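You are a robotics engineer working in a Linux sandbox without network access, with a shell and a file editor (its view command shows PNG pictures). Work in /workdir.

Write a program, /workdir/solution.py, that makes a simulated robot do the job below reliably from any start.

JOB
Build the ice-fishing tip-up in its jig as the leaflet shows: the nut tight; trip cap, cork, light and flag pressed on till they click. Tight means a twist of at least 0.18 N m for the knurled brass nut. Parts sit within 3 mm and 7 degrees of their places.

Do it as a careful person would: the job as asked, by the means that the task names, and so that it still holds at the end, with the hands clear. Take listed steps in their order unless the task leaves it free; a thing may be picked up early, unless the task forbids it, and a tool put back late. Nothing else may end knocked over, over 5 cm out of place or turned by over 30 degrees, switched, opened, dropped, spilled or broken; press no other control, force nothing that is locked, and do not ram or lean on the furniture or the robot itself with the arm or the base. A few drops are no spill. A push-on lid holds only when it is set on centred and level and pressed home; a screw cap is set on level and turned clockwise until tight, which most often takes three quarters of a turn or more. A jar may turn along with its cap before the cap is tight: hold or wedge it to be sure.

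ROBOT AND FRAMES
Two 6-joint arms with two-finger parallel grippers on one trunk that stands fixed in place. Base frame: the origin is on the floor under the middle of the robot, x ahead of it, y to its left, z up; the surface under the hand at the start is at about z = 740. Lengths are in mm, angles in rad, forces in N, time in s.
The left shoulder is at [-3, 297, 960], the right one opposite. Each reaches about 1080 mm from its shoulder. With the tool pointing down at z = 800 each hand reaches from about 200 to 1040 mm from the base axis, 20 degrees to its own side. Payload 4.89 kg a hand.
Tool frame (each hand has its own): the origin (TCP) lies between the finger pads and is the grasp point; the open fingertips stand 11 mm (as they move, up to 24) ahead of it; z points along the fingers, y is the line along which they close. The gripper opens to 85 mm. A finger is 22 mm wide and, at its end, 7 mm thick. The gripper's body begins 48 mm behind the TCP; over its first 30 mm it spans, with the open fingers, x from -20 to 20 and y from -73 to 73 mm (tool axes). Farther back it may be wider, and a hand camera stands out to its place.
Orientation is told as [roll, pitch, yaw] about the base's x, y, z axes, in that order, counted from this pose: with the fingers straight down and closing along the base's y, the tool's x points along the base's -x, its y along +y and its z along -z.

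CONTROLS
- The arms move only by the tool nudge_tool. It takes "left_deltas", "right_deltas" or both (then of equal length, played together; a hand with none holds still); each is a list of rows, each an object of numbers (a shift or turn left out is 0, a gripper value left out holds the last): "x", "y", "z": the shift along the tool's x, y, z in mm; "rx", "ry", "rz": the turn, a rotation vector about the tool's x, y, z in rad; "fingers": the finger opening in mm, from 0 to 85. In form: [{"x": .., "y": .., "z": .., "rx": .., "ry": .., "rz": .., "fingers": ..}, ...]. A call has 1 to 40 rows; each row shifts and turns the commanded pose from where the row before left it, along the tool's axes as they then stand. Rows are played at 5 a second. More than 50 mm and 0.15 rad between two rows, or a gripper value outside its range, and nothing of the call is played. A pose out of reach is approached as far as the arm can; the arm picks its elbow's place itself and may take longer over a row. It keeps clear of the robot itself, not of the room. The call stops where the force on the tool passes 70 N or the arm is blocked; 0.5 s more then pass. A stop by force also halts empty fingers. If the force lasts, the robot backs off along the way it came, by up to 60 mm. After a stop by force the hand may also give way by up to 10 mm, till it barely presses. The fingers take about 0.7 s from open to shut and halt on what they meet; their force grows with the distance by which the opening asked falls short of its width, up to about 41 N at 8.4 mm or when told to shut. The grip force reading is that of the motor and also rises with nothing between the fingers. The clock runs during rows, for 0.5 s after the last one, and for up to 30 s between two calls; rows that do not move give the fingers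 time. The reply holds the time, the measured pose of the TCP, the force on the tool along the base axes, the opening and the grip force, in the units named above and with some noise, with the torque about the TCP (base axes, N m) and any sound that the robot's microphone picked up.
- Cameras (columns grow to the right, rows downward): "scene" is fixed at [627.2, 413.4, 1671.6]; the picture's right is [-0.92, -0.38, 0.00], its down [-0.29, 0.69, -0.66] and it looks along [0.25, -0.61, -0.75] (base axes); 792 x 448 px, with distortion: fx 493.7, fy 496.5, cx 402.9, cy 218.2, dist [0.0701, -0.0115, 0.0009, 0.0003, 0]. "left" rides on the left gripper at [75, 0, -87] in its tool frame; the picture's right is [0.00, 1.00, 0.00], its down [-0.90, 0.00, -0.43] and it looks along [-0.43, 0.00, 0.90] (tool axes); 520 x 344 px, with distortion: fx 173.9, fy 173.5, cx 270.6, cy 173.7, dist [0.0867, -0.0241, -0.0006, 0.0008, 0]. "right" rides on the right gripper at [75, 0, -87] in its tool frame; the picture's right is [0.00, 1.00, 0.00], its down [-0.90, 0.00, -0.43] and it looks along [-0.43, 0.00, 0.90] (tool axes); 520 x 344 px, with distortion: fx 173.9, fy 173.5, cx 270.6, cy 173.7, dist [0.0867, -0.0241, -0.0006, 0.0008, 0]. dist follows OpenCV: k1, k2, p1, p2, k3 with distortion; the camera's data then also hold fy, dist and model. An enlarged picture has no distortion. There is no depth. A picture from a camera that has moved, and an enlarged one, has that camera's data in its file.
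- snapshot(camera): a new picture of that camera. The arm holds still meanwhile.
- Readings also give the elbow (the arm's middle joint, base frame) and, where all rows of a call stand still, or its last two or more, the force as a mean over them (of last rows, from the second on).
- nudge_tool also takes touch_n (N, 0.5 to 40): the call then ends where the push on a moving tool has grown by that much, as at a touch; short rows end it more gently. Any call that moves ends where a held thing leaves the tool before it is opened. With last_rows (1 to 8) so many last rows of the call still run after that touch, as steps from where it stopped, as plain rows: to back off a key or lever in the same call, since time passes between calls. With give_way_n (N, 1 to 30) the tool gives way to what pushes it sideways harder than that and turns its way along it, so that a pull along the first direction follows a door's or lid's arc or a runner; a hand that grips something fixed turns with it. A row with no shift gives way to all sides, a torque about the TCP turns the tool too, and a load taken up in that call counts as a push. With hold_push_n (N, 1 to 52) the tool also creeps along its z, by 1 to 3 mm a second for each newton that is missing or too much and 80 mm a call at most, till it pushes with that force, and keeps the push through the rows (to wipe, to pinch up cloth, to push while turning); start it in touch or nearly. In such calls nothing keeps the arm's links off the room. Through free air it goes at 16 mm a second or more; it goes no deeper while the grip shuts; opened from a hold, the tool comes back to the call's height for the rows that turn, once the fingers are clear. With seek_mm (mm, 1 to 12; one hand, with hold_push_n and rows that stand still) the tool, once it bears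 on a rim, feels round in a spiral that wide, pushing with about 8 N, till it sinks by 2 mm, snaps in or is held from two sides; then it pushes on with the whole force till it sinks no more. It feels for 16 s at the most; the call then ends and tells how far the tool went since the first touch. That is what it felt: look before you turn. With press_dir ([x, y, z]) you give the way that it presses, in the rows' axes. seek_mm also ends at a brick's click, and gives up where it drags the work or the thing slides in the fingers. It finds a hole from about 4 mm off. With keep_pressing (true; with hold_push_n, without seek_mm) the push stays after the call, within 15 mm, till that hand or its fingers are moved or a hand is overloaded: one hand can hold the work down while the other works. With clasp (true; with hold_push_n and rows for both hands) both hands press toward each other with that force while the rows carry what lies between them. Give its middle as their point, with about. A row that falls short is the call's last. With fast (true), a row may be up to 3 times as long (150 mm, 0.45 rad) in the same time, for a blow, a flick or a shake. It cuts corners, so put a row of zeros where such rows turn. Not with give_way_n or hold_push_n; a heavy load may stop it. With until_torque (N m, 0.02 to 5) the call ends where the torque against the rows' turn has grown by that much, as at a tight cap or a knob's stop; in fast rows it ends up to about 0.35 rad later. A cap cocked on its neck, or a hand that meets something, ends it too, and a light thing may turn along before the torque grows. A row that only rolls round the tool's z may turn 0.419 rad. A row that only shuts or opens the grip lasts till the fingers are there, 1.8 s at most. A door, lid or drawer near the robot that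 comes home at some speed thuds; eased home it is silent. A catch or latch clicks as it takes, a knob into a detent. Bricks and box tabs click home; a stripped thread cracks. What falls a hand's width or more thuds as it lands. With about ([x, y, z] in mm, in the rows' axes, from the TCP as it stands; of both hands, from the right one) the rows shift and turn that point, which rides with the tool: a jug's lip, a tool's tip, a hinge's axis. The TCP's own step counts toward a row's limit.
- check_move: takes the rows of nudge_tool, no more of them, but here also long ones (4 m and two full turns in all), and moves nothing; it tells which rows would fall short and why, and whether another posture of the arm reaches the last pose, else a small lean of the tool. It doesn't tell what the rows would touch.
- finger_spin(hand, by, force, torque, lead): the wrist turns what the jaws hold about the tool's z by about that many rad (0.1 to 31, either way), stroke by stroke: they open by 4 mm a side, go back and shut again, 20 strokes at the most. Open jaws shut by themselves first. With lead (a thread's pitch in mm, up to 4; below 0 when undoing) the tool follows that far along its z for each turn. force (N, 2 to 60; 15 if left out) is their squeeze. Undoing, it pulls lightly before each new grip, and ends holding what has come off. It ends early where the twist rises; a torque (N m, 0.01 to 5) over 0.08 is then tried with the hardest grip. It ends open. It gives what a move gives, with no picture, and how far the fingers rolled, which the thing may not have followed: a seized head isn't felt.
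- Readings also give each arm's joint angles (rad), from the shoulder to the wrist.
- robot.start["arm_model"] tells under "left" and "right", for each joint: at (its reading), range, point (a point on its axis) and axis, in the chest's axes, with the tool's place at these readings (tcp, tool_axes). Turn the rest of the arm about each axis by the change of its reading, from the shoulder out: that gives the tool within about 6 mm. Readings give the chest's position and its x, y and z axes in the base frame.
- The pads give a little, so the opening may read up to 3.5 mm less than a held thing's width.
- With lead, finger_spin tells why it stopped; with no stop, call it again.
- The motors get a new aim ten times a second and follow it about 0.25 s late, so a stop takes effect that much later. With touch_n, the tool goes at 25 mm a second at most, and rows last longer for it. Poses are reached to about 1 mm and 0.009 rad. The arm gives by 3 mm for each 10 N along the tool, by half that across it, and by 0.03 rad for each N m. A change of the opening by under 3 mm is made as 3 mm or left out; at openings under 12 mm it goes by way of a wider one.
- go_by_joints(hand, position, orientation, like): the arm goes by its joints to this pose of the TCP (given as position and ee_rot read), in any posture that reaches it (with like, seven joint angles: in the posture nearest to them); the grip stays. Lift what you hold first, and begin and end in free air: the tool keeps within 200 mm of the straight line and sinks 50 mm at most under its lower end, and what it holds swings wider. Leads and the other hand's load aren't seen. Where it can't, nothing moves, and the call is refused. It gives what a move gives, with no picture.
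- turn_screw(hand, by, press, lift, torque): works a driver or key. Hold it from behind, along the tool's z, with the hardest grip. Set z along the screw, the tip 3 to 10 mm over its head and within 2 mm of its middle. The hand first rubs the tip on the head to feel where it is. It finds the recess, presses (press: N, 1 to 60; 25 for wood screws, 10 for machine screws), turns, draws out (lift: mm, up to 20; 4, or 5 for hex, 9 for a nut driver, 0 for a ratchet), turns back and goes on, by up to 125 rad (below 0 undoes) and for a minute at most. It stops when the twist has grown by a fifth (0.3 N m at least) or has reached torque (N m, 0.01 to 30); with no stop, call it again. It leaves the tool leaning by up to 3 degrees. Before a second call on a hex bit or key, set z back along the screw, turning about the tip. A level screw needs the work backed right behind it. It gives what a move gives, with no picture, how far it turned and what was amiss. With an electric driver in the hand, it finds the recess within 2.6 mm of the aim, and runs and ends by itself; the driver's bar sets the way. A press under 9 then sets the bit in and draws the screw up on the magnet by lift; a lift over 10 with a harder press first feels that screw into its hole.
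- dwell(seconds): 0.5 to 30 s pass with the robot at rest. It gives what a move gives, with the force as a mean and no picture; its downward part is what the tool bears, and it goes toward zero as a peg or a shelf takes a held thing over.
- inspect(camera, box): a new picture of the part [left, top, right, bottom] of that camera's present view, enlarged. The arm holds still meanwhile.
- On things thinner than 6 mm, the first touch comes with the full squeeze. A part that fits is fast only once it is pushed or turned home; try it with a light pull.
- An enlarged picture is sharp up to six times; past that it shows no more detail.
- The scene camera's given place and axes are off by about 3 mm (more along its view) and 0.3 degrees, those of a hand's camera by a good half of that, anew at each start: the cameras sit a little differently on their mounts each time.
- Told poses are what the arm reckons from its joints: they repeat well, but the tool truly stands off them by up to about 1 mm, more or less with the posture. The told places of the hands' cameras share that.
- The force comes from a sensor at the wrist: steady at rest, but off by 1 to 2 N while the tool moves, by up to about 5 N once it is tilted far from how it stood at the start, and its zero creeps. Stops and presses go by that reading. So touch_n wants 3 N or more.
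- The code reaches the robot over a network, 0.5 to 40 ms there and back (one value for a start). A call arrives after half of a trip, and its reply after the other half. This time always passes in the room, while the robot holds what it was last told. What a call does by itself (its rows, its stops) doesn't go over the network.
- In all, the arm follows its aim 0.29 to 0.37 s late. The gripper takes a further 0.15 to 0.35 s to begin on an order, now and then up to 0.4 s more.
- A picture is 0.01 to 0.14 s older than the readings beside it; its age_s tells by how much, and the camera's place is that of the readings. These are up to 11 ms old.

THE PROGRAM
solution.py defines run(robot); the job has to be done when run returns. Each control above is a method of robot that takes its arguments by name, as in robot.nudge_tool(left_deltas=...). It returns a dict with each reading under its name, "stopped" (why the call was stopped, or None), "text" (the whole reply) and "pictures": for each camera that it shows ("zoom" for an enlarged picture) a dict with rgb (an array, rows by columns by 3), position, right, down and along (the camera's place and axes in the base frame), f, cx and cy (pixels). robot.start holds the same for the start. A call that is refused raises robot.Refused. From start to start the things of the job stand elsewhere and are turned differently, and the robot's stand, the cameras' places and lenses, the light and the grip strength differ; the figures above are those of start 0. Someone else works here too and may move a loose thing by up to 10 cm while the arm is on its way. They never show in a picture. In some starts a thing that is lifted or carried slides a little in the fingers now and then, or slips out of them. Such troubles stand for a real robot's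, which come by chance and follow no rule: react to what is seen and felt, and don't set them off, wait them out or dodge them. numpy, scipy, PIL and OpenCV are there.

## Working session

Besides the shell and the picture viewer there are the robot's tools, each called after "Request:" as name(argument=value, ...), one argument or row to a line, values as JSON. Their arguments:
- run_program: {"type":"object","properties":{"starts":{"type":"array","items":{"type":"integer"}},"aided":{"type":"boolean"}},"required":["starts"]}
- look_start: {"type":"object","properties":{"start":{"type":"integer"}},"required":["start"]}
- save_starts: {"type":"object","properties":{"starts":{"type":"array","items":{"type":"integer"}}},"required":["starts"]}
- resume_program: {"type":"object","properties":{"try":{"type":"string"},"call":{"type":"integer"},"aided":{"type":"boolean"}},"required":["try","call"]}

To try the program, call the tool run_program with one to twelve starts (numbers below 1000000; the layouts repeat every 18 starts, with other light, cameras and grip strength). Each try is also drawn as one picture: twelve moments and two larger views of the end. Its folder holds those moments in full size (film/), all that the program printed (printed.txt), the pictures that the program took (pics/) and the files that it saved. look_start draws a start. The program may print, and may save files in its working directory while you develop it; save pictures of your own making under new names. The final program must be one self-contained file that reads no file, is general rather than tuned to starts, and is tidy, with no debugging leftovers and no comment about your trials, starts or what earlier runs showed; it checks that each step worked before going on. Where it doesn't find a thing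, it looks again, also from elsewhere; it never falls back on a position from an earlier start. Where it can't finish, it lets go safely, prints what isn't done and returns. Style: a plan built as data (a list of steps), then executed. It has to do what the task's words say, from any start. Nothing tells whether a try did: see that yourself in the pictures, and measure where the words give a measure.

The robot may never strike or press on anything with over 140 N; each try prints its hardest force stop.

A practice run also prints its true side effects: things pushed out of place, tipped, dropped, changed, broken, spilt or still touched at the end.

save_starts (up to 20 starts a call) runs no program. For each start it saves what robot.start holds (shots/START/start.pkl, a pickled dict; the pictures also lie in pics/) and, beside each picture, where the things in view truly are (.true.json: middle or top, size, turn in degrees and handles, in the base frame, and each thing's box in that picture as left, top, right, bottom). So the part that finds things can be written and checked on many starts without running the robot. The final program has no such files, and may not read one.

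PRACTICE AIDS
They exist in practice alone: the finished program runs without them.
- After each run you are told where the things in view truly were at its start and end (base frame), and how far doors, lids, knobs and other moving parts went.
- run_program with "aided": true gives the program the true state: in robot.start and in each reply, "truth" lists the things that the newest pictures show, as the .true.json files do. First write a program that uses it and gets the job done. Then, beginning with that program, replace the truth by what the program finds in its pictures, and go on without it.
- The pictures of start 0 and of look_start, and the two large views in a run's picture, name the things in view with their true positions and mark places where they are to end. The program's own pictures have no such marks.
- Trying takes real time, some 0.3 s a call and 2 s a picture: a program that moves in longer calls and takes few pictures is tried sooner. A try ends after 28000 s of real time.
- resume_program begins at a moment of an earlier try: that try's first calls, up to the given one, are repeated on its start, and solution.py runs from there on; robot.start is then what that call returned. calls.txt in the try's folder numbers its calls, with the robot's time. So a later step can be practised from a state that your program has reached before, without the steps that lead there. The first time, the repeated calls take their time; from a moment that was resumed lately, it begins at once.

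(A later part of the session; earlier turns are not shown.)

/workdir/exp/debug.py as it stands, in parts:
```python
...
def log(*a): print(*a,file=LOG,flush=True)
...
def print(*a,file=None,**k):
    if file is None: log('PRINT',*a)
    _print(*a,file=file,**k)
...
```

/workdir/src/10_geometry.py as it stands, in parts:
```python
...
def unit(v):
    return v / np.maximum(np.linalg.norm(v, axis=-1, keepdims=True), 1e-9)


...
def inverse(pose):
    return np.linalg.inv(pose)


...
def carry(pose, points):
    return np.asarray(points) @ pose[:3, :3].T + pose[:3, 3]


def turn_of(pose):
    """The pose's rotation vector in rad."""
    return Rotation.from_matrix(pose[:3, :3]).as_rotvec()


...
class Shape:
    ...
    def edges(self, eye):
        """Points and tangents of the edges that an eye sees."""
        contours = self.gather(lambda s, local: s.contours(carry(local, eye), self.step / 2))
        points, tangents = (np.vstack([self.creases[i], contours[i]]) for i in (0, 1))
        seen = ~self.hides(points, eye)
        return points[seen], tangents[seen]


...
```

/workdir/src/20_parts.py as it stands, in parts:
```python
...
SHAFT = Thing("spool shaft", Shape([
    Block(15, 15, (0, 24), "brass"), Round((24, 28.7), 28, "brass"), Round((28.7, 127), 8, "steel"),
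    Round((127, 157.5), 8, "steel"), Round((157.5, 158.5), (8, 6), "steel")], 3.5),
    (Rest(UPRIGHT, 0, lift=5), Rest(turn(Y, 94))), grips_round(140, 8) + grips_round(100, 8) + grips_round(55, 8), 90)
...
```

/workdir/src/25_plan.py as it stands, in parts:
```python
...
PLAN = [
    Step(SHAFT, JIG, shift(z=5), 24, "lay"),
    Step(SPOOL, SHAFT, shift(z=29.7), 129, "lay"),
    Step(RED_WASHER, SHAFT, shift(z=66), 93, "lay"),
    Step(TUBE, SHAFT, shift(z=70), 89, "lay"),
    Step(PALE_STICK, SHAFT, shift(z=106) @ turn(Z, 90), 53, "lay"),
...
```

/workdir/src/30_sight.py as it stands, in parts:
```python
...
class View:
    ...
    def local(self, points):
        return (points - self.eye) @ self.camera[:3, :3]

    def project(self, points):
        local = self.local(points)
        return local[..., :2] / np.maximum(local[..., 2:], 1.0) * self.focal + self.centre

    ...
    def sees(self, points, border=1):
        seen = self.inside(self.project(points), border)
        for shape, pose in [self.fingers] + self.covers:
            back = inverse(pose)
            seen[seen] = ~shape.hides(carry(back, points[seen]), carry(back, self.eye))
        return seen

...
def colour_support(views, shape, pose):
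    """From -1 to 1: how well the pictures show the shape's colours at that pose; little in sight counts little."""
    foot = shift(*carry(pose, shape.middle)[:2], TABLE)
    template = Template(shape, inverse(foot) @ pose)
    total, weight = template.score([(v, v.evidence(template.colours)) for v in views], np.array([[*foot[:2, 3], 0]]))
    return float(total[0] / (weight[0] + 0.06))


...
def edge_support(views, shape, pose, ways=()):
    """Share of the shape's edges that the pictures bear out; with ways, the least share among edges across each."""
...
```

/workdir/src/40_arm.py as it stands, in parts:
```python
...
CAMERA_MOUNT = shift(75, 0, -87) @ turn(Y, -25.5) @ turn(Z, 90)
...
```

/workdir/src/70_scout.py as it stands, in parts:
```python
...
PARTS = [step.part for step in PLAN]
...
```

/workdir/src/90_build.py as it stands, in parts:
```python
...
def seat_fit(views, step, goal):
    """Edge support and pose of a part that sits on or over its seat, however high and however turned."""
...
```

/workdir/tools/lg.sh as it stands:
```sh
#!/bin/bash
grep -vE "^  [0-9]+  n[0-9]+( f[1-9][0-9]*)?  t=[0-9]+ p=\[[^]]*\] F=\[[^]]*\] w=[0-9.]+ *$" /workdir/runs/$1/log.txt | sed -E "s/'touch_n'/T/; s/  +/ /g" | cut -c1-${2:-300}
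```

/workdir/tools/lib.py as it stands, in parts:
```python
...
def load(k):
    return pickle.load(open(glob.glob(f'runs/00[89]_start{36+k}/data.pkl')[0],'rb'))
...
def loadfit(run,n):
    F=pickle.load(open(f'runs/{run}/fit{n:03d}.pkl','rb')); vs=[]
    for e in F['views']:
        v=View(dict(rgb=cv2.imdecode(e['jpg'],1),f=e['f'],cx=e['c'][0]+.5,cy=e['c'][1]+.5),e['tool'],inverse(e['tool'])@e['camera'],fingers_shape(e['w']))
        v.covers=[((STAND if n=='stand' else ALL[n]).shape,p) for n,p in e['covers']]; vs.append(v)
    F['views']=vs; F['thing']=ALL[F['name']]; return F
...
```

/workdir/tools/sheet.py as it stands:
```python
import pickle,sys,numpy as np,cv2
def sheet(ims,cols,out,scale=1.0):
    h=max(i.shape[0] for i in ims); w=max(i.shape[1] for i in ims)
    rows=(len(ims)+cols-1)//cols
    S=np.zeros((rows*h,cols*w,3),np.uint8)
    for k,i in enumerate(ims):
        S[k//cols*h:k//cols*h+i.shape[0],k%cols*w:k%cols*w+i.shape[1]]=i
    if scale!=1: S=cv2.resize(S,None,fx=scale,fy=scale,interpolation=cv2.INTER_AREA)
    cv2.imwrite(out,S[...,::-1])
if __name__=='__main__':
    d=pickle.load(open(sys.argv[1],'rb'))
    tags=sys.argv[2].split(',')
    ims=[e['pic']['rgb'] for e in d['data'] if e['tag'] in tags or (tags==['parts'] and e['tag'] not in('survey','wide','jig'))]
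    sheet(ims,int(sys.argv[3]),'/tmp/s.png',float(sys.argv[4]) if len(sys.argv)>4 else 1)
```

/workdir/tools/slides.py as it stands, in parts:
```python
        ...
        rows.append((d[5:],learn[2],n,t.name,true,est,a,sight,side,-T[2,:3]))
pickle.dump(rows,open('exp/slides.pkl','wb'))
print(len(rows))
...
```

```bash
cd /workdir; bash tools/lg.sh 018_start17 200 | grep -B7 "wasn't grasped" | head -60; echo; bash tools/lg.sh 018_start0 200 | grep -B7 -A8 "wasn't grasped"
```

```text
FIT 53 confirm cork moved [-1.1 0.1 2.1] [0. 0. 0.] edge 0.31/0.27 at [ 801. -310.7 778.1] err [ 1. -4.7 11.2] 
FIT 54 confirm cork moved [-0.3 -1.5 2.7] [ 0. -0. 1.8] edge 0.34/0.29 at [ 812.7 -320.6 750.2] err [-0.3 -2.3 2.5] 
FIT 55 confirm cork moved [4.2 0.6 0.5] [ 0. -0. -0.] edge 0.24/0.20 at [ 802. -302.2 776.5] err [2.1 3.8 9.6] 
> take hook cork cost 4.0 w20 skew tilt 30/29 slide 0.0 goal [ 792.1 -358.8 748. ] [994s]
FIT 56 hover cork moved [-0.1 0. 0. ] [-0. -0. 0.1] edge 0.86/0.82 at [ 787.3 -293.7 747.5] err [-0.1 -0.4 -0.2] 
 371 n11 {T: 7.0} t=926 p=[803.7, -318.0, 767.8] F=[0.6, 0.9, 1.5] w=49.1 
 372 n1 f0 t=927 p=[803.7, -318.0, 767.8] F=[0.5, 1.0, 1.7] w=27.5 
PRINT Setback: the hook cork wasn't grasped.
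FIT 57 hole stick moved [ 0.1 -0.2 -0.1] [ 0. 0.1 -0.1] edge 0.78/0.73 at [ 890. -285.6 850.8] err [ 0. -0.4 -0.4] yaw -179.6/-180.0 
> locate hook cork [1011s]
FIT 58 confirm cork moved [-2.6 -2.1 0. ] [-0. -0. -1.6] edge 0.85/0.78 at [ 785.1 -295.5 747.5] err [ 0.3 0.5 -0.2] 
> take hook cork cost 3.8 w20 skew tilt 30/29 slide 0.0 goal [ 792.1 -358.8 748. ] [1026s]
FIT 59 hover cork moved [-0. 0. 0.] [-0. -0. 0.] edge 0.86/0.50 at [ 785.1 -295.5 747.4] err [ 0.2 0.5 -0.2] 
 388 n11 {T: 7.0} t=973 p=[801.0, -320.5, 768.8] F=[0.9, 0.9, 1.8] w=50.0 
 390 n1 f0 t=975 p=[801.0, -320.3, 767.8] F=[1.2, 0.6, 2.1] w=27.5 
PRINT Setback: the hook cork wasn't grasped.
FIT 60 hole stick moved [-0.1 0.4 -0.1] [0. 0. 0.1] edge 0.81/0.72 at [ 889.9 -285.2 850.7] err [-0.1 -0. -0.4] yaw -179.5/-180.0 
> locate hook cork [1044s]
FIT 61 confirm cork moved [0.9 1. 0. ] [-0. -0. -0.] edge 0.84/0.77 at [ 786. -294.5 747.4] err [ 0.1 0.5 -0.2] 
> take hook cork cost 5.2 w20 skew tilt 30/29 slide 0.0 goal [ 792.1 -358.8 748. ] [1061s]
FIT 62 hover cork moved [-0.2 0.1 0. ] [-0. -0. -0.1] edge 0.87/0.83 at [ 785.8 -294.4 747.4] err [-0.1 0.6 -0.2] 
 407 n11 {T: 7.0} t=1027 p=[802.0, -319.2, 768.5] F=[0.4, 0.6, 2.3] w=50.0 
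 409 n1 f0 t=1030 p=[801.1, -319.8, 767.8] F=[0.9, 0.5, 2.0] w=28.1 
PRINT Setback: the hook cork wasn't grasped.
FIT 63 hole stick moved [ 0.3 -0.3 0.1] [ 0. -0. -0.1] edge 0.81/0.77 at [ 890.2 -285.5 850.8] err [ 0.2 -0.3 -0.3] yaw -179.6/-180.0 
> locate hook cork [1083s]
FIT 64 confirm cork moved [-0.1 0.6 1.5] [-0. -0. 1.7] edge 0.26/0.16 at [ 785.3 -294.1 748.9] err [4.9 4.2 1.3] 
> take hook cork cost 3.9 w20 skew tilt 23/22 slide 0.0 goal [ 792.1 -358.8 748. ] [1100s]
FIT 65 hover cork moved [-0. -0.1 0. ] [-0. -0. 0.1] edge 0.73/0.66 at [ 781. -297.5 747.3] err [-0.2 0.1 -0.3] 
 425 n11 {T: 7.0} t=1077 p=[806.2, -331.7, 769.1] F=[0.7, 0.3, 1.5] w=50.5 
 426 n1 f0 t=1079 p=[806.0, -331.7, 769.4] F=[0.1, 0.3, 1.3] w=0.0 
PRINT Setback: the hook cork wasn't grasped.

FIT 25 seat stick moved [-0.3 1. -0.2] [-0.3 0.4 0.1] edge 0.78/0.58 at [ 888.8 -233.5 850.4] err [-1.1 1.5 -0.8] yaw 90.2/90.0 askew False fastened False
STEP 5 orange flag stick call 164
> locate orange flag stick [574s]
FIT 26 confirm stick moved [-0. -1.2 -0.5] [ 0.2 -0.1 0.2] edge 0.71/0.68 at [797.2 -26.2 740.1] err [-0.9 -0.3 -0.1] 
> take orange flag stick cost 0.9 w22 tilt 8/8 slide 0.0 goal [ 889.2 -234.4 850.6] [579s]
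FIT 27 hover stick moved [ 0. 0.1 -0.2] [-0.1 0. -0.1] edge 0.87/0.82 at [797.2 -26.2 739.9] err [-0.9 -0.2 -0.3] 
 172 n11 {T: 7.0} t=394 p=[791.4, -50.5, 783.4] F=[-0.7, 0.0, 2.0] w=38.4 stopped in row 10: TOUCH
PRINT Setback: the orange flag stick wasn't grasped.
> locate orange flag stick [585s]
FIT 28 confirm stick moved [ 0.2 -1.2 0.5] [ 0.2 -0.1 -0.6] edge 0.11/0.08 at [797.5 -27.3 740.4] err [-11.6 -95.4 0.2] 
> search [597s]
FIT 29 confirm stick moved [ 0.1 -0.5 0.6] [ 0. -0.7 0.2] edge 0.77/0.61 at [807.9 68.2 740.3] err [-1.3 0.2 0.1] 
FIT 30 confirm stick moved [ 0.1 -0.7 0.3] [ 0.1 -0.5 0.2] edge 0.64/0.24 at [814.9 95.5 759.6] err [ 6. 27.5 -0.3] 
FIT 31 confirm stick moved [ 0.1 -0.5 0.6] [ 0.2 -0.9 0.2] edge 0.68/0.53 at [807.9 68.2 740.3] err [-1.3 0.2 0.1] 
FIT 32 confirm stick moved [ 0.5 -0.2 0.3] [-0. -0.6 0.2] edge 0.53/0.30 at [800.7 41.1 759.6] err [ -8.2 -26.9 -0.3] 
> take orange flag stick cost 1.3 w22 tilt 1/0 slide 0.0 goal [ 889.2 -234.4 850.6] [606s]
```

```bash
cd /workdir; python -c "
import cv2,numpy as np
ims=[cv2.imread(f'runs/018_start15/fit{n:03d}.jpg') for n in (69,70)]
cv2.imwrite('pics/a.png',np.hstack(ims))"; cat runs/01[4-8]*/log.txt | grep -A14 "take .* skew" | grep -E "take .* skew| f0 |PRINT" | sed -E 's/p=.*w=/w=/; s/slide.*//' | tr '\n' ' ' | sed 's/> take/\n/g'; echo; grep -c "left the tool" runs/01[4-8]*/log.txt | grep -v ":0"
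```

```text
 green strike light cost 4.2 w6 skew tilt 15/15    55  n1 f0  t=130 w=6.9  PRINT Setback: the green strike light has slipped out. 
 orange flag stick cost 4.0 w22 skew tilt 21/15    227  n1 f0  t=543 w=22.1  
 pale cross stick cost 3.2 w22 skew tilt 13/0    169  n1 f0  t=354 w=22.1  
 green strike light cost 4.2 w16 skew tilt 38/38    406  n1 f0  t=1028 w=15.9 hardest press of base, trunk or arm so far: 34 N 
 orange flag stick cost 3.9 w22 skew tilt 21/15    250  n1 f0  t=537 w=22.1  
 hook cork cost 4.0 w20 skew tilt 30/29    372  n1 f0  t=927 w=27.5  PRINT Setback: the hook cork wasn't grasped. 
 hook cork cost 3.8 w20 skew tilt 30/29    390  n1 f0  t=975 w=27.5  PRINT Setback: the hook cork wasn't grasped. 
 hook cork cost 5.2 w20 skew tilt 30/29    409  n1 f0  t=1030 w=28.1  PRINT Setback: the hook cork wasn't grasped. 
 hook cork cost 3.9 w20 skew tilt 23/22    426  n1 f0  t=1079 w=0.0  PRINT Setback: the hook cork wasn't grasped. 
runs/014_start0/log.txt:1
runs/014_start1/log.txt:1
runs/014_start12/log.txt:1
runs/015_start4/log.txt:3
runs/018_start15/log.txt:1
runs/018_start16/log.txt:1
```

View /workdir/pics/a.png

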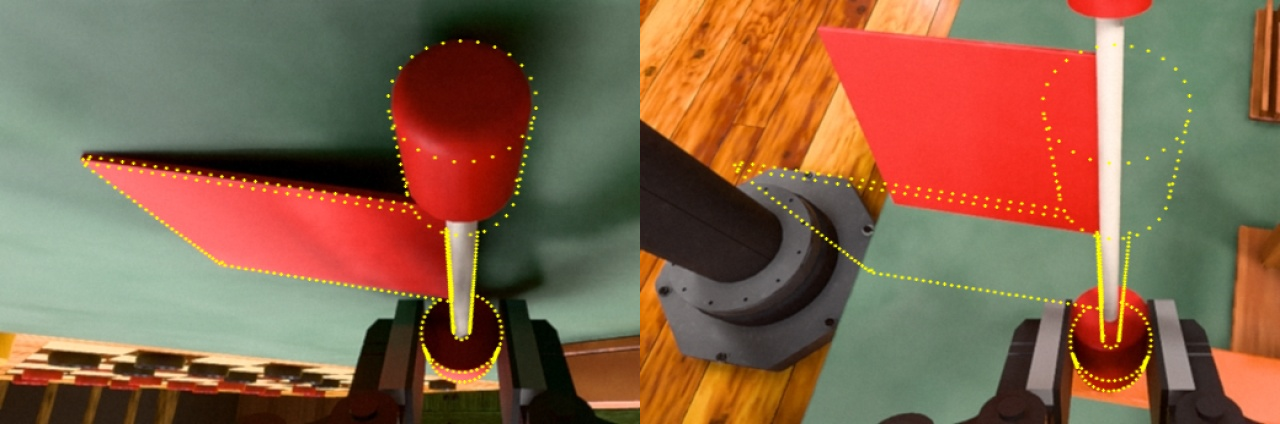

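```bash
cd /workdir; cat > tools/slides2.py <<'E'
import sys; sys.path.insert(0,'tools')
from lib import *
rows=pickle.load(open('exp/slides.pkl','rb'))
import collections
st=collections.defaultdict(list)
for d,n0,n,name,true,est,a,sight,side,g in rows:
    F=loadfit(d,n); v=F['views'][0]; S=F['thing'].shape
    p,t=S.edges(carry(inverse(F['pose']),v.eye)); seen=v.sees(carry(F['pose'],p)); p=p[seen]; t=t[seen]
    A=carry(F['pose'],p); B=carry(F['out'],p)
    mv=(v.project(B)-v.project(A))*v.local(A)[:,2:]/v.focal
    al=unit(v.project(carry(F['pose'],p+0.1*t))-v.project(A)); nn=(mv*al[:,::-1]*(1,-1)).sum(1)
    rms=np.sqrt((nn**2).mean()); r2=np.sqrt((mv**2).sum(1).mean())
    sup=(edge_support([v],S,F['out'])+edge_support([v],S,F['out'],[v.tool[:3,0],v.tool[:3,2]]))/2
    st[name].append((rms,sup))
    if r2>0.6 or abs(est@sight)>2: print(f"{d:12s}{n:3d} {name.split()[-1]+name[:2]:9s} rms {rms:.2f} {r2:.2f} rot {a[1]:.1f} sight t{true@sight:.1f} e{est@sight:.1f} side t{true@side:.1f} e{est@side:.1f}")
for k,v in st.items(): v=np.array(v); print(k,len(v),'sup',np.sort(v[:,1])[:5].round(2),np.median(v[:,1]).round(2))
E
python tools/slides2.py
```

```text
014_start0    7 shaftsp   rms 0.48 0.87 rot 0.2 sight t2.4 e1.8 side t0.4 e0.7
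014_start0   32 stickor   rms 1.45 2.34 rot -3.2 sight t3.3 e1.5 side t1.6 e2.7
014_start1    7 shaftsp   rms 0.21 0.32 rot 1.0 sight t-0.4 e3.4 side t-0.0 e-0.1
014_start12  11 shaftsp   rms 0.18 0.28 rot 0.8 sight t0.0 e2.6 side t0.1 e-0.1
014_start12  68 lightgr   rms 1.10 1.57 rot -0.1 sight t0.9 e0.9 side t1.8 e1.5
014_start7    6 shaftsp   rms 0.22 0.37 rot 1.3 sight t-0.5 e3.1 side t0.3 e-0.3
014_start7   34 stickor   rms 0.60 1.17 rot -0.9 sight t1.4 e-1.0 side t-1.3 e1.2
015_start0   14 washerre  rms 1.61 2.23 rot -0.5 sight t-2.7 e-2.0 side t-2.2 e-2.2
015_start0   52 corkho    rms 0.55 0.70 rot -0.0 sight t-4.9 e-3.2 side t1.1 e0.7
015_start14   7 shaftsp   rms 0.19 0.30 rot 1.0 sight t-0.1 e2.9 side t-0.5 e-0.2
015_start14  34 stickor   rms 0.99 1.56 rot 2.3 sight t2.5 e2.5 side t3.3 e2.1
015_start14  39 washerst  rms 0.72 0.96 rot 0.0 sight t-1.0 e1.2 side t-0.5 e-1.0
015_start2   48 capbl     rms 0.38 0.74 rot 0.8 sight t1.6 e2.4 side t0.1 e0.6
015_start3   36 stickor   rms 0.80 1.25 rot 1.0 sight t-0.5 e1.5 side t0.5 e1.7
015_start6    6 shaftsp   rms 0.42 0.74 rot 1.1 sight t1.2 e1.9 side t-0.2 e-0.7
015_start6   66 washerst  rms 1.24 1.61 rot -1.0 sight t-3.6 e0.0 side t-1.7 e-1.6
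015_start6  110 flagre    rms 0.43 0.74 rot -0.4 sight t0.3 e-1.2 side t0.4 e0.4
015_start7    6 shaftsp   rms 0.22 0.29 rot 0.7 sight t0.2 e2.4 side t-0.7 e-0.1
018_start0   14 washerre  rms 1.18 1.68 rot -0.5 sight t-1.6 e-1.6 side t-0.8 e-1.7
018_start0   35 stickor   rms 0.50 0.97 rot -1.0 sight t-0.4 e-0.9 side t0.2 e1.0
018_start0   47 nutkn     rms 1.94 2.81 rot 2.3 sight t3.6 e3.9 side t3.4 e2.9
018_start0   52 capbl     rms 0.64 1.19 rot 3.7 sight t-0.0 e2.9 side t0.1 e-0.3
018_start0   67 lightgr   rms 0.79 1.09 rot -0.8 sight t1.4 e0.6 side t-0.3 e1.0
018_start11   4 shaftsp   rms 0.46 0.74 rot 0.4 sight t-0.1 e3.3 side t-0.1 e0.5
018_start11  36 washerst  rms 1.05 1.41 rot -1.2 sight t-3.1 e-0.0 side t-1.5 e-1.4
018_start13   6 shaftsp   rms 0.23 0.35 rot 0.9 sight t0.2 e2.7 side t-0.3 e-0.2
018_start13  26 stickpa   rms 0.79 1.64 rot -1.1 sight t3.0 e3.2 side t1.8 e1.5
018_start13  52 corkho    rms 1.65 2.33 rot 1.3 sight t-0.5 e-0.2 side t-1.9 e-2.3
018_start14   6 shaftsp   rms 0.36 0.59 rot 0.5 sight t-0.7 e2.8 side t-0.4 e0.4
018_start14  20 washerre  rms 1.99 2.71 rot -0.7 sight t-2.6 e-1.1 side t-1.4 e-2.7
018_start14  30 stickpa   rms 0.20 0.64 rot -0.0 sight t0.3 e1.8 side t-0.9 e-0.1
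018_start14  37 stickor   rms 0.55 0.84 rot 1.0 sight t-0.4 e1.1 side t0.4 e1.2
018_start14  42 washerst  rms 0.33 0.37 rot -1.9 sight t0.7 e5.9 side t-0.6 e-0.2
018_start15  43 nutkn     rms 0.52 0.69 rot 1.3 sight t-0.3 e1.0 side t-0.0 e-0.6
018_start15  54 corkho    rms 1.03 1.34 rot -0.8 sight t-0.5 e0.2 side t-0.0 e-1.4
018_start15  70 flagre    rms 0.86 1.49 rot -1.2 sight t8.2 e-0.4 side t11.4 e-1.4
018_start15  71 flagre    rms 0.75 1.17 rot 0.8 sight t8.3 e0.5 side t11.6 e-0.9
018_start16  13 spoolli   rms 2.49 3.53 rot -1.9 sight t3.4 e3.4 side t2.8 e3.2
018_start16  23 tubebl    rms 0.49 0.63 rot 1.7 sight t-1.3 e-3.7 side t0.4 e0.1
018_start16  73 flagre    rms 0.42 0.74 rot -0.4 sight t-0.1 e-1.3 side t1.1 e0.3
018_start17   4 shaftsp   rms 0.46 0.88 rot 1.2 sight t-0.2 e1.5 side t-0.3 e-0.7
018_start17  24 stickpa   rms 0.19 0.72 rot 0.6 sight t0.4 e1.2 side t-0.1 e0.2
018_start17  74 corkho    rms 0.68 0.87 rot 0.2 sight t-0.6 e0.0 side t0.2 e-0.9
018_start5   14 washerre  rms 0.69 0.96 rot -0.2 sight t-0.5 e0.0 side t-1.0 e-0.9
018_start5   24 stickpa   rms 0.18 0.70 rot 0.5 sight t-0.2 e1.6 side t1.7 e-0.0
018_start5   34 washerst  rms 0.33 0.45 rot -2.6 sight t-0.8 e5.6 side t0.6 e0.2
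018_start5   61 lightgr   rms 1.17 1.63 rot -0.6 sight t0.5 e1.1 side t0.2 e1.5
018_start5   80 flagre    rms 0.62 1.06 rot -0.0 sight t-1.1 e1.2 side t-5.7 e1.0
018_start5   81 flagre    rms 0.58 1.01 rot -0.6 sight t-0.0 e0.2 side t-2.3 e-1.0
018_start8    6 shaftsp   rms 0.67 1.14 rot 0.9 sight t1.3 e2.2 side t1.9 e0.8
018_start8   21 tubebl    rms 0.38 0.63 rot -1.5 sight t0.9 e0.9 side t-0.5 e-0.6
018_start8   52 corkho    rms 0.50 0.75 rot -1.4 sight t-2.3 e-1.2 side t-0.3 e-0.7
018_start8   59 lightgr   rms 1.84 2.55 rot -0.8 sight t1.9 e1.1 side t2.4 e2.4
spool shaft 22 sup [0.6  0.64 0.64 0.67 0.67] 0.78
line spool 22 sup [0.71 0.72 0.79 0.8  0.8 ] 0.82
red drag washer 22 sup [0.82 0.82 0.85 0.85 0.86] 0.94
black guide tube 22 sup [0.7  0.71 0.71 0.72 0.72] 0.74
pale cross stick 22 sup [0.55 0.57 0.65 0.67 0.68] 0.74
orange flag stick 22 sup [0.57 0.59 0.64 0.72 0.73] 0.85
steel top washer 23 sup [0.7  0.72 0.73 0.77 0.77] 0.8
knurled brass nut 21 sup [0.63 0.67 0.68 0.85 0.85] 0.87
black trip cap 21 sup [0.5  0.66 0.67 0.67 0.68] 0.73
hook cork 21 sup [0.75 0.77 0.78 0.79 0.79] 0.83
green strike light 19 sup [0.65 0.67 0.7  0.71 0.71] 0.72
red signal flag 24 sup [0.18 0.32 0.39 0.39 0.61] 0.89
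```

```bash
cd /workdir; cat > tools/seats.py <<'E'
import sys; sys.path.insert(0,'tools')
from lib import *
import re,collections
out=collections.defaultdict(lambda:[[],[]])
for d in sorted(glob.glob('runs/01[458]_start*')):
    run=d[5:]
    for l in open(d+'/log.txt'):
        m=re.match(r'FIT (\d+) seat .*err \[([^\]]*)\]',l)
        if not m: continue
        F=loadfit(run,int(m[1])); t=F['thing']; i=PARTS.index(t); err=np.array(m[2].split(),float)
        if i>7 or not F['views']: continue
        vs=F['views']; ok=np.linalg.norm(err)<4.5
        sup,p=seat_fit(vs,PLAN[i],F['pose'])
        out[t.name][0 if ok else 1].append((sup,edge_support(vs,t.shape,p),colour_support(vs,t.shape,p),p[2,3]-F['pose'][2,3]))
        if ok and i<7:
            sh=F['out'] if i==0 else [P for S,P in vs[0].covers if S is SHAFT.shape][0]
            for v in vs: v.covers=v.covers+[(t.shape,F['out'])]
            nx=PLAN[i+1]
            for v in vs: v.covers=[c for c in v.covers if c[0] is not nx.part.shape]
            g=sh@nx.seat; sup,p=seat_fit(vs,nx,g)
            out[nx.part.name][1].append((sup,edge_support(vs,nx.part.shape,p),colour_support(vs,nx.part.shape,p),p[2,3]-g[2,3]))
pickle.dump(dict(out),open('exp/seats.pkl','wb'))
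for k,(a,b) in out.items():
    a=np.array(a); b=np.array(b).reshape(-1,4)
    print(k,len(a),len(b))
    for j,nm in enumerate(('z','all','col')):
        print('  ',nm,'true low',np.sort(a[:,j])[:4].round(2),'absent high',np.sort(b[:,j])[::-1][:4].round(2))
    q=lambda x:x[:,0]+0.6*x[:,2]
    print('   q',np.sort(q(a))[:4].round(2),np.sort(q(b))[::-1][:4].round(2),'height',np.percentile(a[:,3],(0,50,100)).round(1))
E
time python tools/seats.py
```

```text
spool shaft 26 0
   z true low [0.44 0.54 0.56 0.57] absent high []
   all true low [0.76 0.76 0.76 0.77] absent high []
   col true low [-0.07 -0.05 -0.05 -0.04] absent high []
   q [0.41 0.52 0.52 0.54] [] height [-1.5  0.8  2.6]
line spool 22 26
   z true low [0.42 0.54 0.58 0.61] absent high [0.22 0.22 0.15 0.14]
   all true low [0.42 0.54 0.58 0.61] absent high [0.22 0.22 0.18 0.14]
   col true low [0.52 0.72 0.76 0.76] absent high [-0.43 -0.47 -0.58 -0.62]
   q [0.9  1.02 1.03 1.08] [-0.04 -0.06 -0.22 -0.22] height [-1.  -0.2  0.9]
red drag washer 22 22
   z true low [0.62 0.64 0.64 0.65] absent high [0.23 0.22 0.2  0.2 ]
   all true low [0.81 0.81 0.82 0.84] absent high [0.23 0.22 0.2  0.2 ]
   col true low [-0.06  0.    0.    0.  ] absent high [0. 0. 0. 0.]
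   q [0.62 0.64 0.64 0.64] [0.23 0.22 0.2  0.2 ] height [-1.9 -1.2  0.5]
black guide tube 22 22
   z true low [0.62 0.63 0.64 0.68] absent high [0.23 0.23 0.18 0.17]
   all true low [0.84 0.86 0.86 0.87] absent high [0.23 0.23 0.18 0.17]
   col true low [-0.2  -0.2  -0.14 -0.13] absent high [-0.23 -0.23 -0.33 -0.33]
   q [0.54 0.6  0.62 0.64] [ 0.   -0.02 -0.03 -0.04] height [-1.9 -0.8  0.4]
pale cross stick 22 22
   z true low [0.69 0.71 0.77 0.77] absent high [0.24 0.22 0.22 0.21]
   all true low [0.69 0.74 0.77 0.79] absent high [0.28 0.24 0.23 0.22]
   col true low [0.19 0.2  0.49 0.53] absent high [-0.48 -0.49 -0.58 -0.59]
   q [0.89 0.92 1.06 1.12] [-0.07 -0.09 -0.19 -0.21] height [-2.4 -0.5  2. ]
orange flag stick 22 22
   z true low [0.67 0.67 0.69 0.69] absent high [0.18 0.18 0.15 0.15]
   all true low [0.69 0.7  0.71 0.71] absent high [0.22 0.18 0.18 0.18]
   col true low [0.03 0.11 0.14 0.21] absent high [-0.71 -0.77 -0.81 -0.82]
   q [0.82 0.83 0.83 0.83] [-0.28 -0.29 -0.33 -0.34] height [-1.5 -0.6  0.2]
steel top washer 20 24
   z true low [0.73 0.75 0.83 0.84] absent high [0.53 0.53 0.48 0.47]
   all true low [0.81 0.84 0.87 0.89] absent high [0.61 0.56 0.56 0.56]
   col true low [0.21 0.24 0.25 0.25] absent high [0.01 0.   0.   0.  ]
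   q [0.98 1.01 1.01 1.03] [0.44 0.42 0.41 0.4 ] height [-2.2 -1.5 -0.5]
knurled brass nut 21 20
   z true low [0.66 0.67 0.7  0.71] absent high [0.42 0.41 0.41 0.4 ]
   all true low [0.7  0.78 0.8  0.81] absent high [0.53 0.51 0.48 0.46]
   col true low [-0.46 -0.36 -0.34 -0.33] absent high [-0.27 -0.31 -0.34 -0.35]
   q [0.44 0.54 0.54 0.56] [0.19 0.18 0.18 0.17] height [-1.8 -1.1 -0.3]
real	2m57.581s
user	2m56.858s
sys	0m1.093s
```

```bash
cd /workdir; cat > /tmp/j.py <<'E'
import sys; sys.path.insert(0,'tools')
from lib import *
import re
for d in sorted(glob.glob('runs/01[458]_start*')):
    fs=sorted(glob.glob(d+'/state_*.pkl'))
    if not fs: continue
    S=pickle.load(open(fs[0],'rb')); m=inverse(CAMERA_MOUNT)@S['mount']
    E=[np.array(m_[1].split(),float) for l in open(d+'/log.txt') if (m_:=re.match(r'FIT \d+ hover .*err \[([^\]]*)\]',l))]
    E=np.array([e for e in E if np.linalg.norm(e)<5])
    print(d[5:],'jig',S['poses']['jig'][:3,3].round(1),'mount',m[:3,3].round(1),np.degrees(turn_of(m)).round(2),'err',np.median(E,0).round(1))
E
python /tmp/j.py; python - <<'E'
import pickle
D=pickle.load(open('/workdir/runs/008_start36/data.pkl','rb')) if __import__('os').path.exists('/workdir/runs/008_start36/data.pkl') else None
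print(type(D), list(D)[:10] if isinstance(D,dict) else len(D))
E
ls runs | head -40 | xargs; ls runs/018_start14/pics | head -30 | xargs
```

```text
014_start0 jig [ 889.2 -234.4  740.4] mount [-1.2 -1.2  0.9] [-0.21  0.02  0.01] err [-0.8  0.8 -0.5]
014_start1 jig [ 889.8 -234.5  739.7] mount [ 0.1 -0.7 -4. ] [ 0.11 -0.02 -0.01] err [-0.2  0.7 -0.4]
014_start12 jig [ 889.9 -235.   739.7] mount [-0.4 -1.6 -1.5] [ 0.04 -0.    0.07] err [ 0.  -0.2 -0.2]
014_start7 jig [ 795.9 -174.2  739.8] mount [ 1.   0.5 -0.1] [-0.07  0.03 -0.04] err [ 0.2 -1.   0.4]
015_start0 jig [ 889.2 -234.3  740.5] mount [-0.9 -1.3  0.8] [-0.24 -0.01 -0.05] err [-0.8  0.5 -0.6]
015_start10 jig [ 889.9 -234.8  740.5] mount [0.4 0.3 1.2] [-0.05  0.19  0.14] err [-0.2  0.1 -0.2]
015_start14 jig [ 890.8 -334.5  739.8] mount [-1.1  1.1 -1.7] [ 0.36 -0.03  0.01] err [0.4 0.4 1.2]
015_start2 jig [ 890.4 -235.1  740.4] mount [-0.2 -2.  -0.3] [0.09 0.09 0.01] err [ 0.2 -0.  -0.2]
015_start3 jig [ 890.4 -235.8  740.8] mount [-0.4  0.1  1.3] [-0.07 -0.01  0.06] err [ 0.4 -0.5 -0.4]
015_start4 jig [ 889.8 -284.9  739.7] mount [-0.3 -0.5 -2. ] [-0.11  0.2   0.06] err [-0.2  0.2 -0.6]
015_start6 jig [ 889.9 -236.3  740.4] mount [-0.1  1.8 -0.6] [0.24 0.24 0.2 ] err [ 0.  -0.8  0.6]
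015_start7 jig [ 795.9 -174.2  739.8] mount [ 1.   0.9 -0.3] [-0.01  0.03 -0.03] err [ 0.1 -1.2  0.3]
018_start0 jig [ 889.2 -234.2  740.5] mount [-1.1 -1.   0.7] [-0.21  0.02 -0.02] err [-0.7  0.5 -0.6]
018_start11 jig [ 890.9 -335.5  739.7] mount [-0.9  1.1 -0.4] [0.12 0.13 0.18] err [ 0.4 -0.4  0.5]
018_start13 jig [ 890.  -235.2  739.7] mount [ 0.3 -1.9 -1.8] [ 0.07 -0.12 -0.08] err [-0.2 -0.2  0. ]
018_start14 jig [ 890.6 -334.6  739.9] mount [-1.3  1.9 -2. ] [ 0.48 -0.04  0.02] err [0.4 0.2 1.6]
018_start15 jig [ 889.4 -234.8  739.9] mount [-1.  -0.9 -1.5] [ 0.1  -0.01  0.09] err [-0.5  0.3 -0.4]
018_start16 jig [ 889.2 -285.4  741. ] mount [-1.  -2.1  0.7] [-0.14  0.04  0.12] err [-0.6 -0.3 -0.3]
018_start17 jig [ 889.8 -285.7  740. ] mount [ 0.6 -1.8 -0.7] [-0.07  0.08  0.07] err [-0.1 -0.3 -0.2]
018_start5 jig [ 889.9 -235.1  739.6] mount [ 1.   0.8 -2.9] [ 0.12  0.05 -0.06] err [ 0.2 -0.5 -0.6]
018_start8 jig [ 890.2 -236.8  740.2] mount [-1.3 -0.5 -0.7] [-0.24 -0.28 -0.02] err [-0.2 -1.4 -0.4]
018_start9 jig [ 889.5 -235.1  740.9] mount [-0.1 -1.5  2.8] [-0.06 -0.04 -0.08] err [-0.5 -0.3 -0.5]
<class 'dict'> ['data', 'truth', 'jig']
002_start0 003_start16 004_start0 005_start7 007_start18 008_start36 008_start37 008_start38 008_start39 008_start40 008_start41 008_start42 008_start43 008_start44 009_start45 009_start46 009_start47 009_start48 009_start49 009_start50 009_start51 009_start52 009_start53 010_start36 010_start37 010_start38 010_start39 010_start42 010_start43 010_start46 010_start47 010_start48 010_start50 011_start0 012_start0 013_start0 014_start0 014_start1 014_start12 014_start7
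000_left.json 000_left.png 000_right.json 000_right.png 000_scene.json 000_scene.png 005_zoom.json 005_zoom.png 007_zoom.json 007_zoom.png 010_zoom.json 010_zoom.png 012_zoom.json 012_zoom.png 015_zoom.json 015_zoom.png 017_zoom.json 017_zoom.png 020_zoom.json 020_zoom.png 023_zoom.json 023_zoom.png 026_zoom.json 026_zoom.png 029_zoom.json 029_zoom.png 031_zoom.json 031_zoom.png 034_zoom.json 034_zoom.png
```

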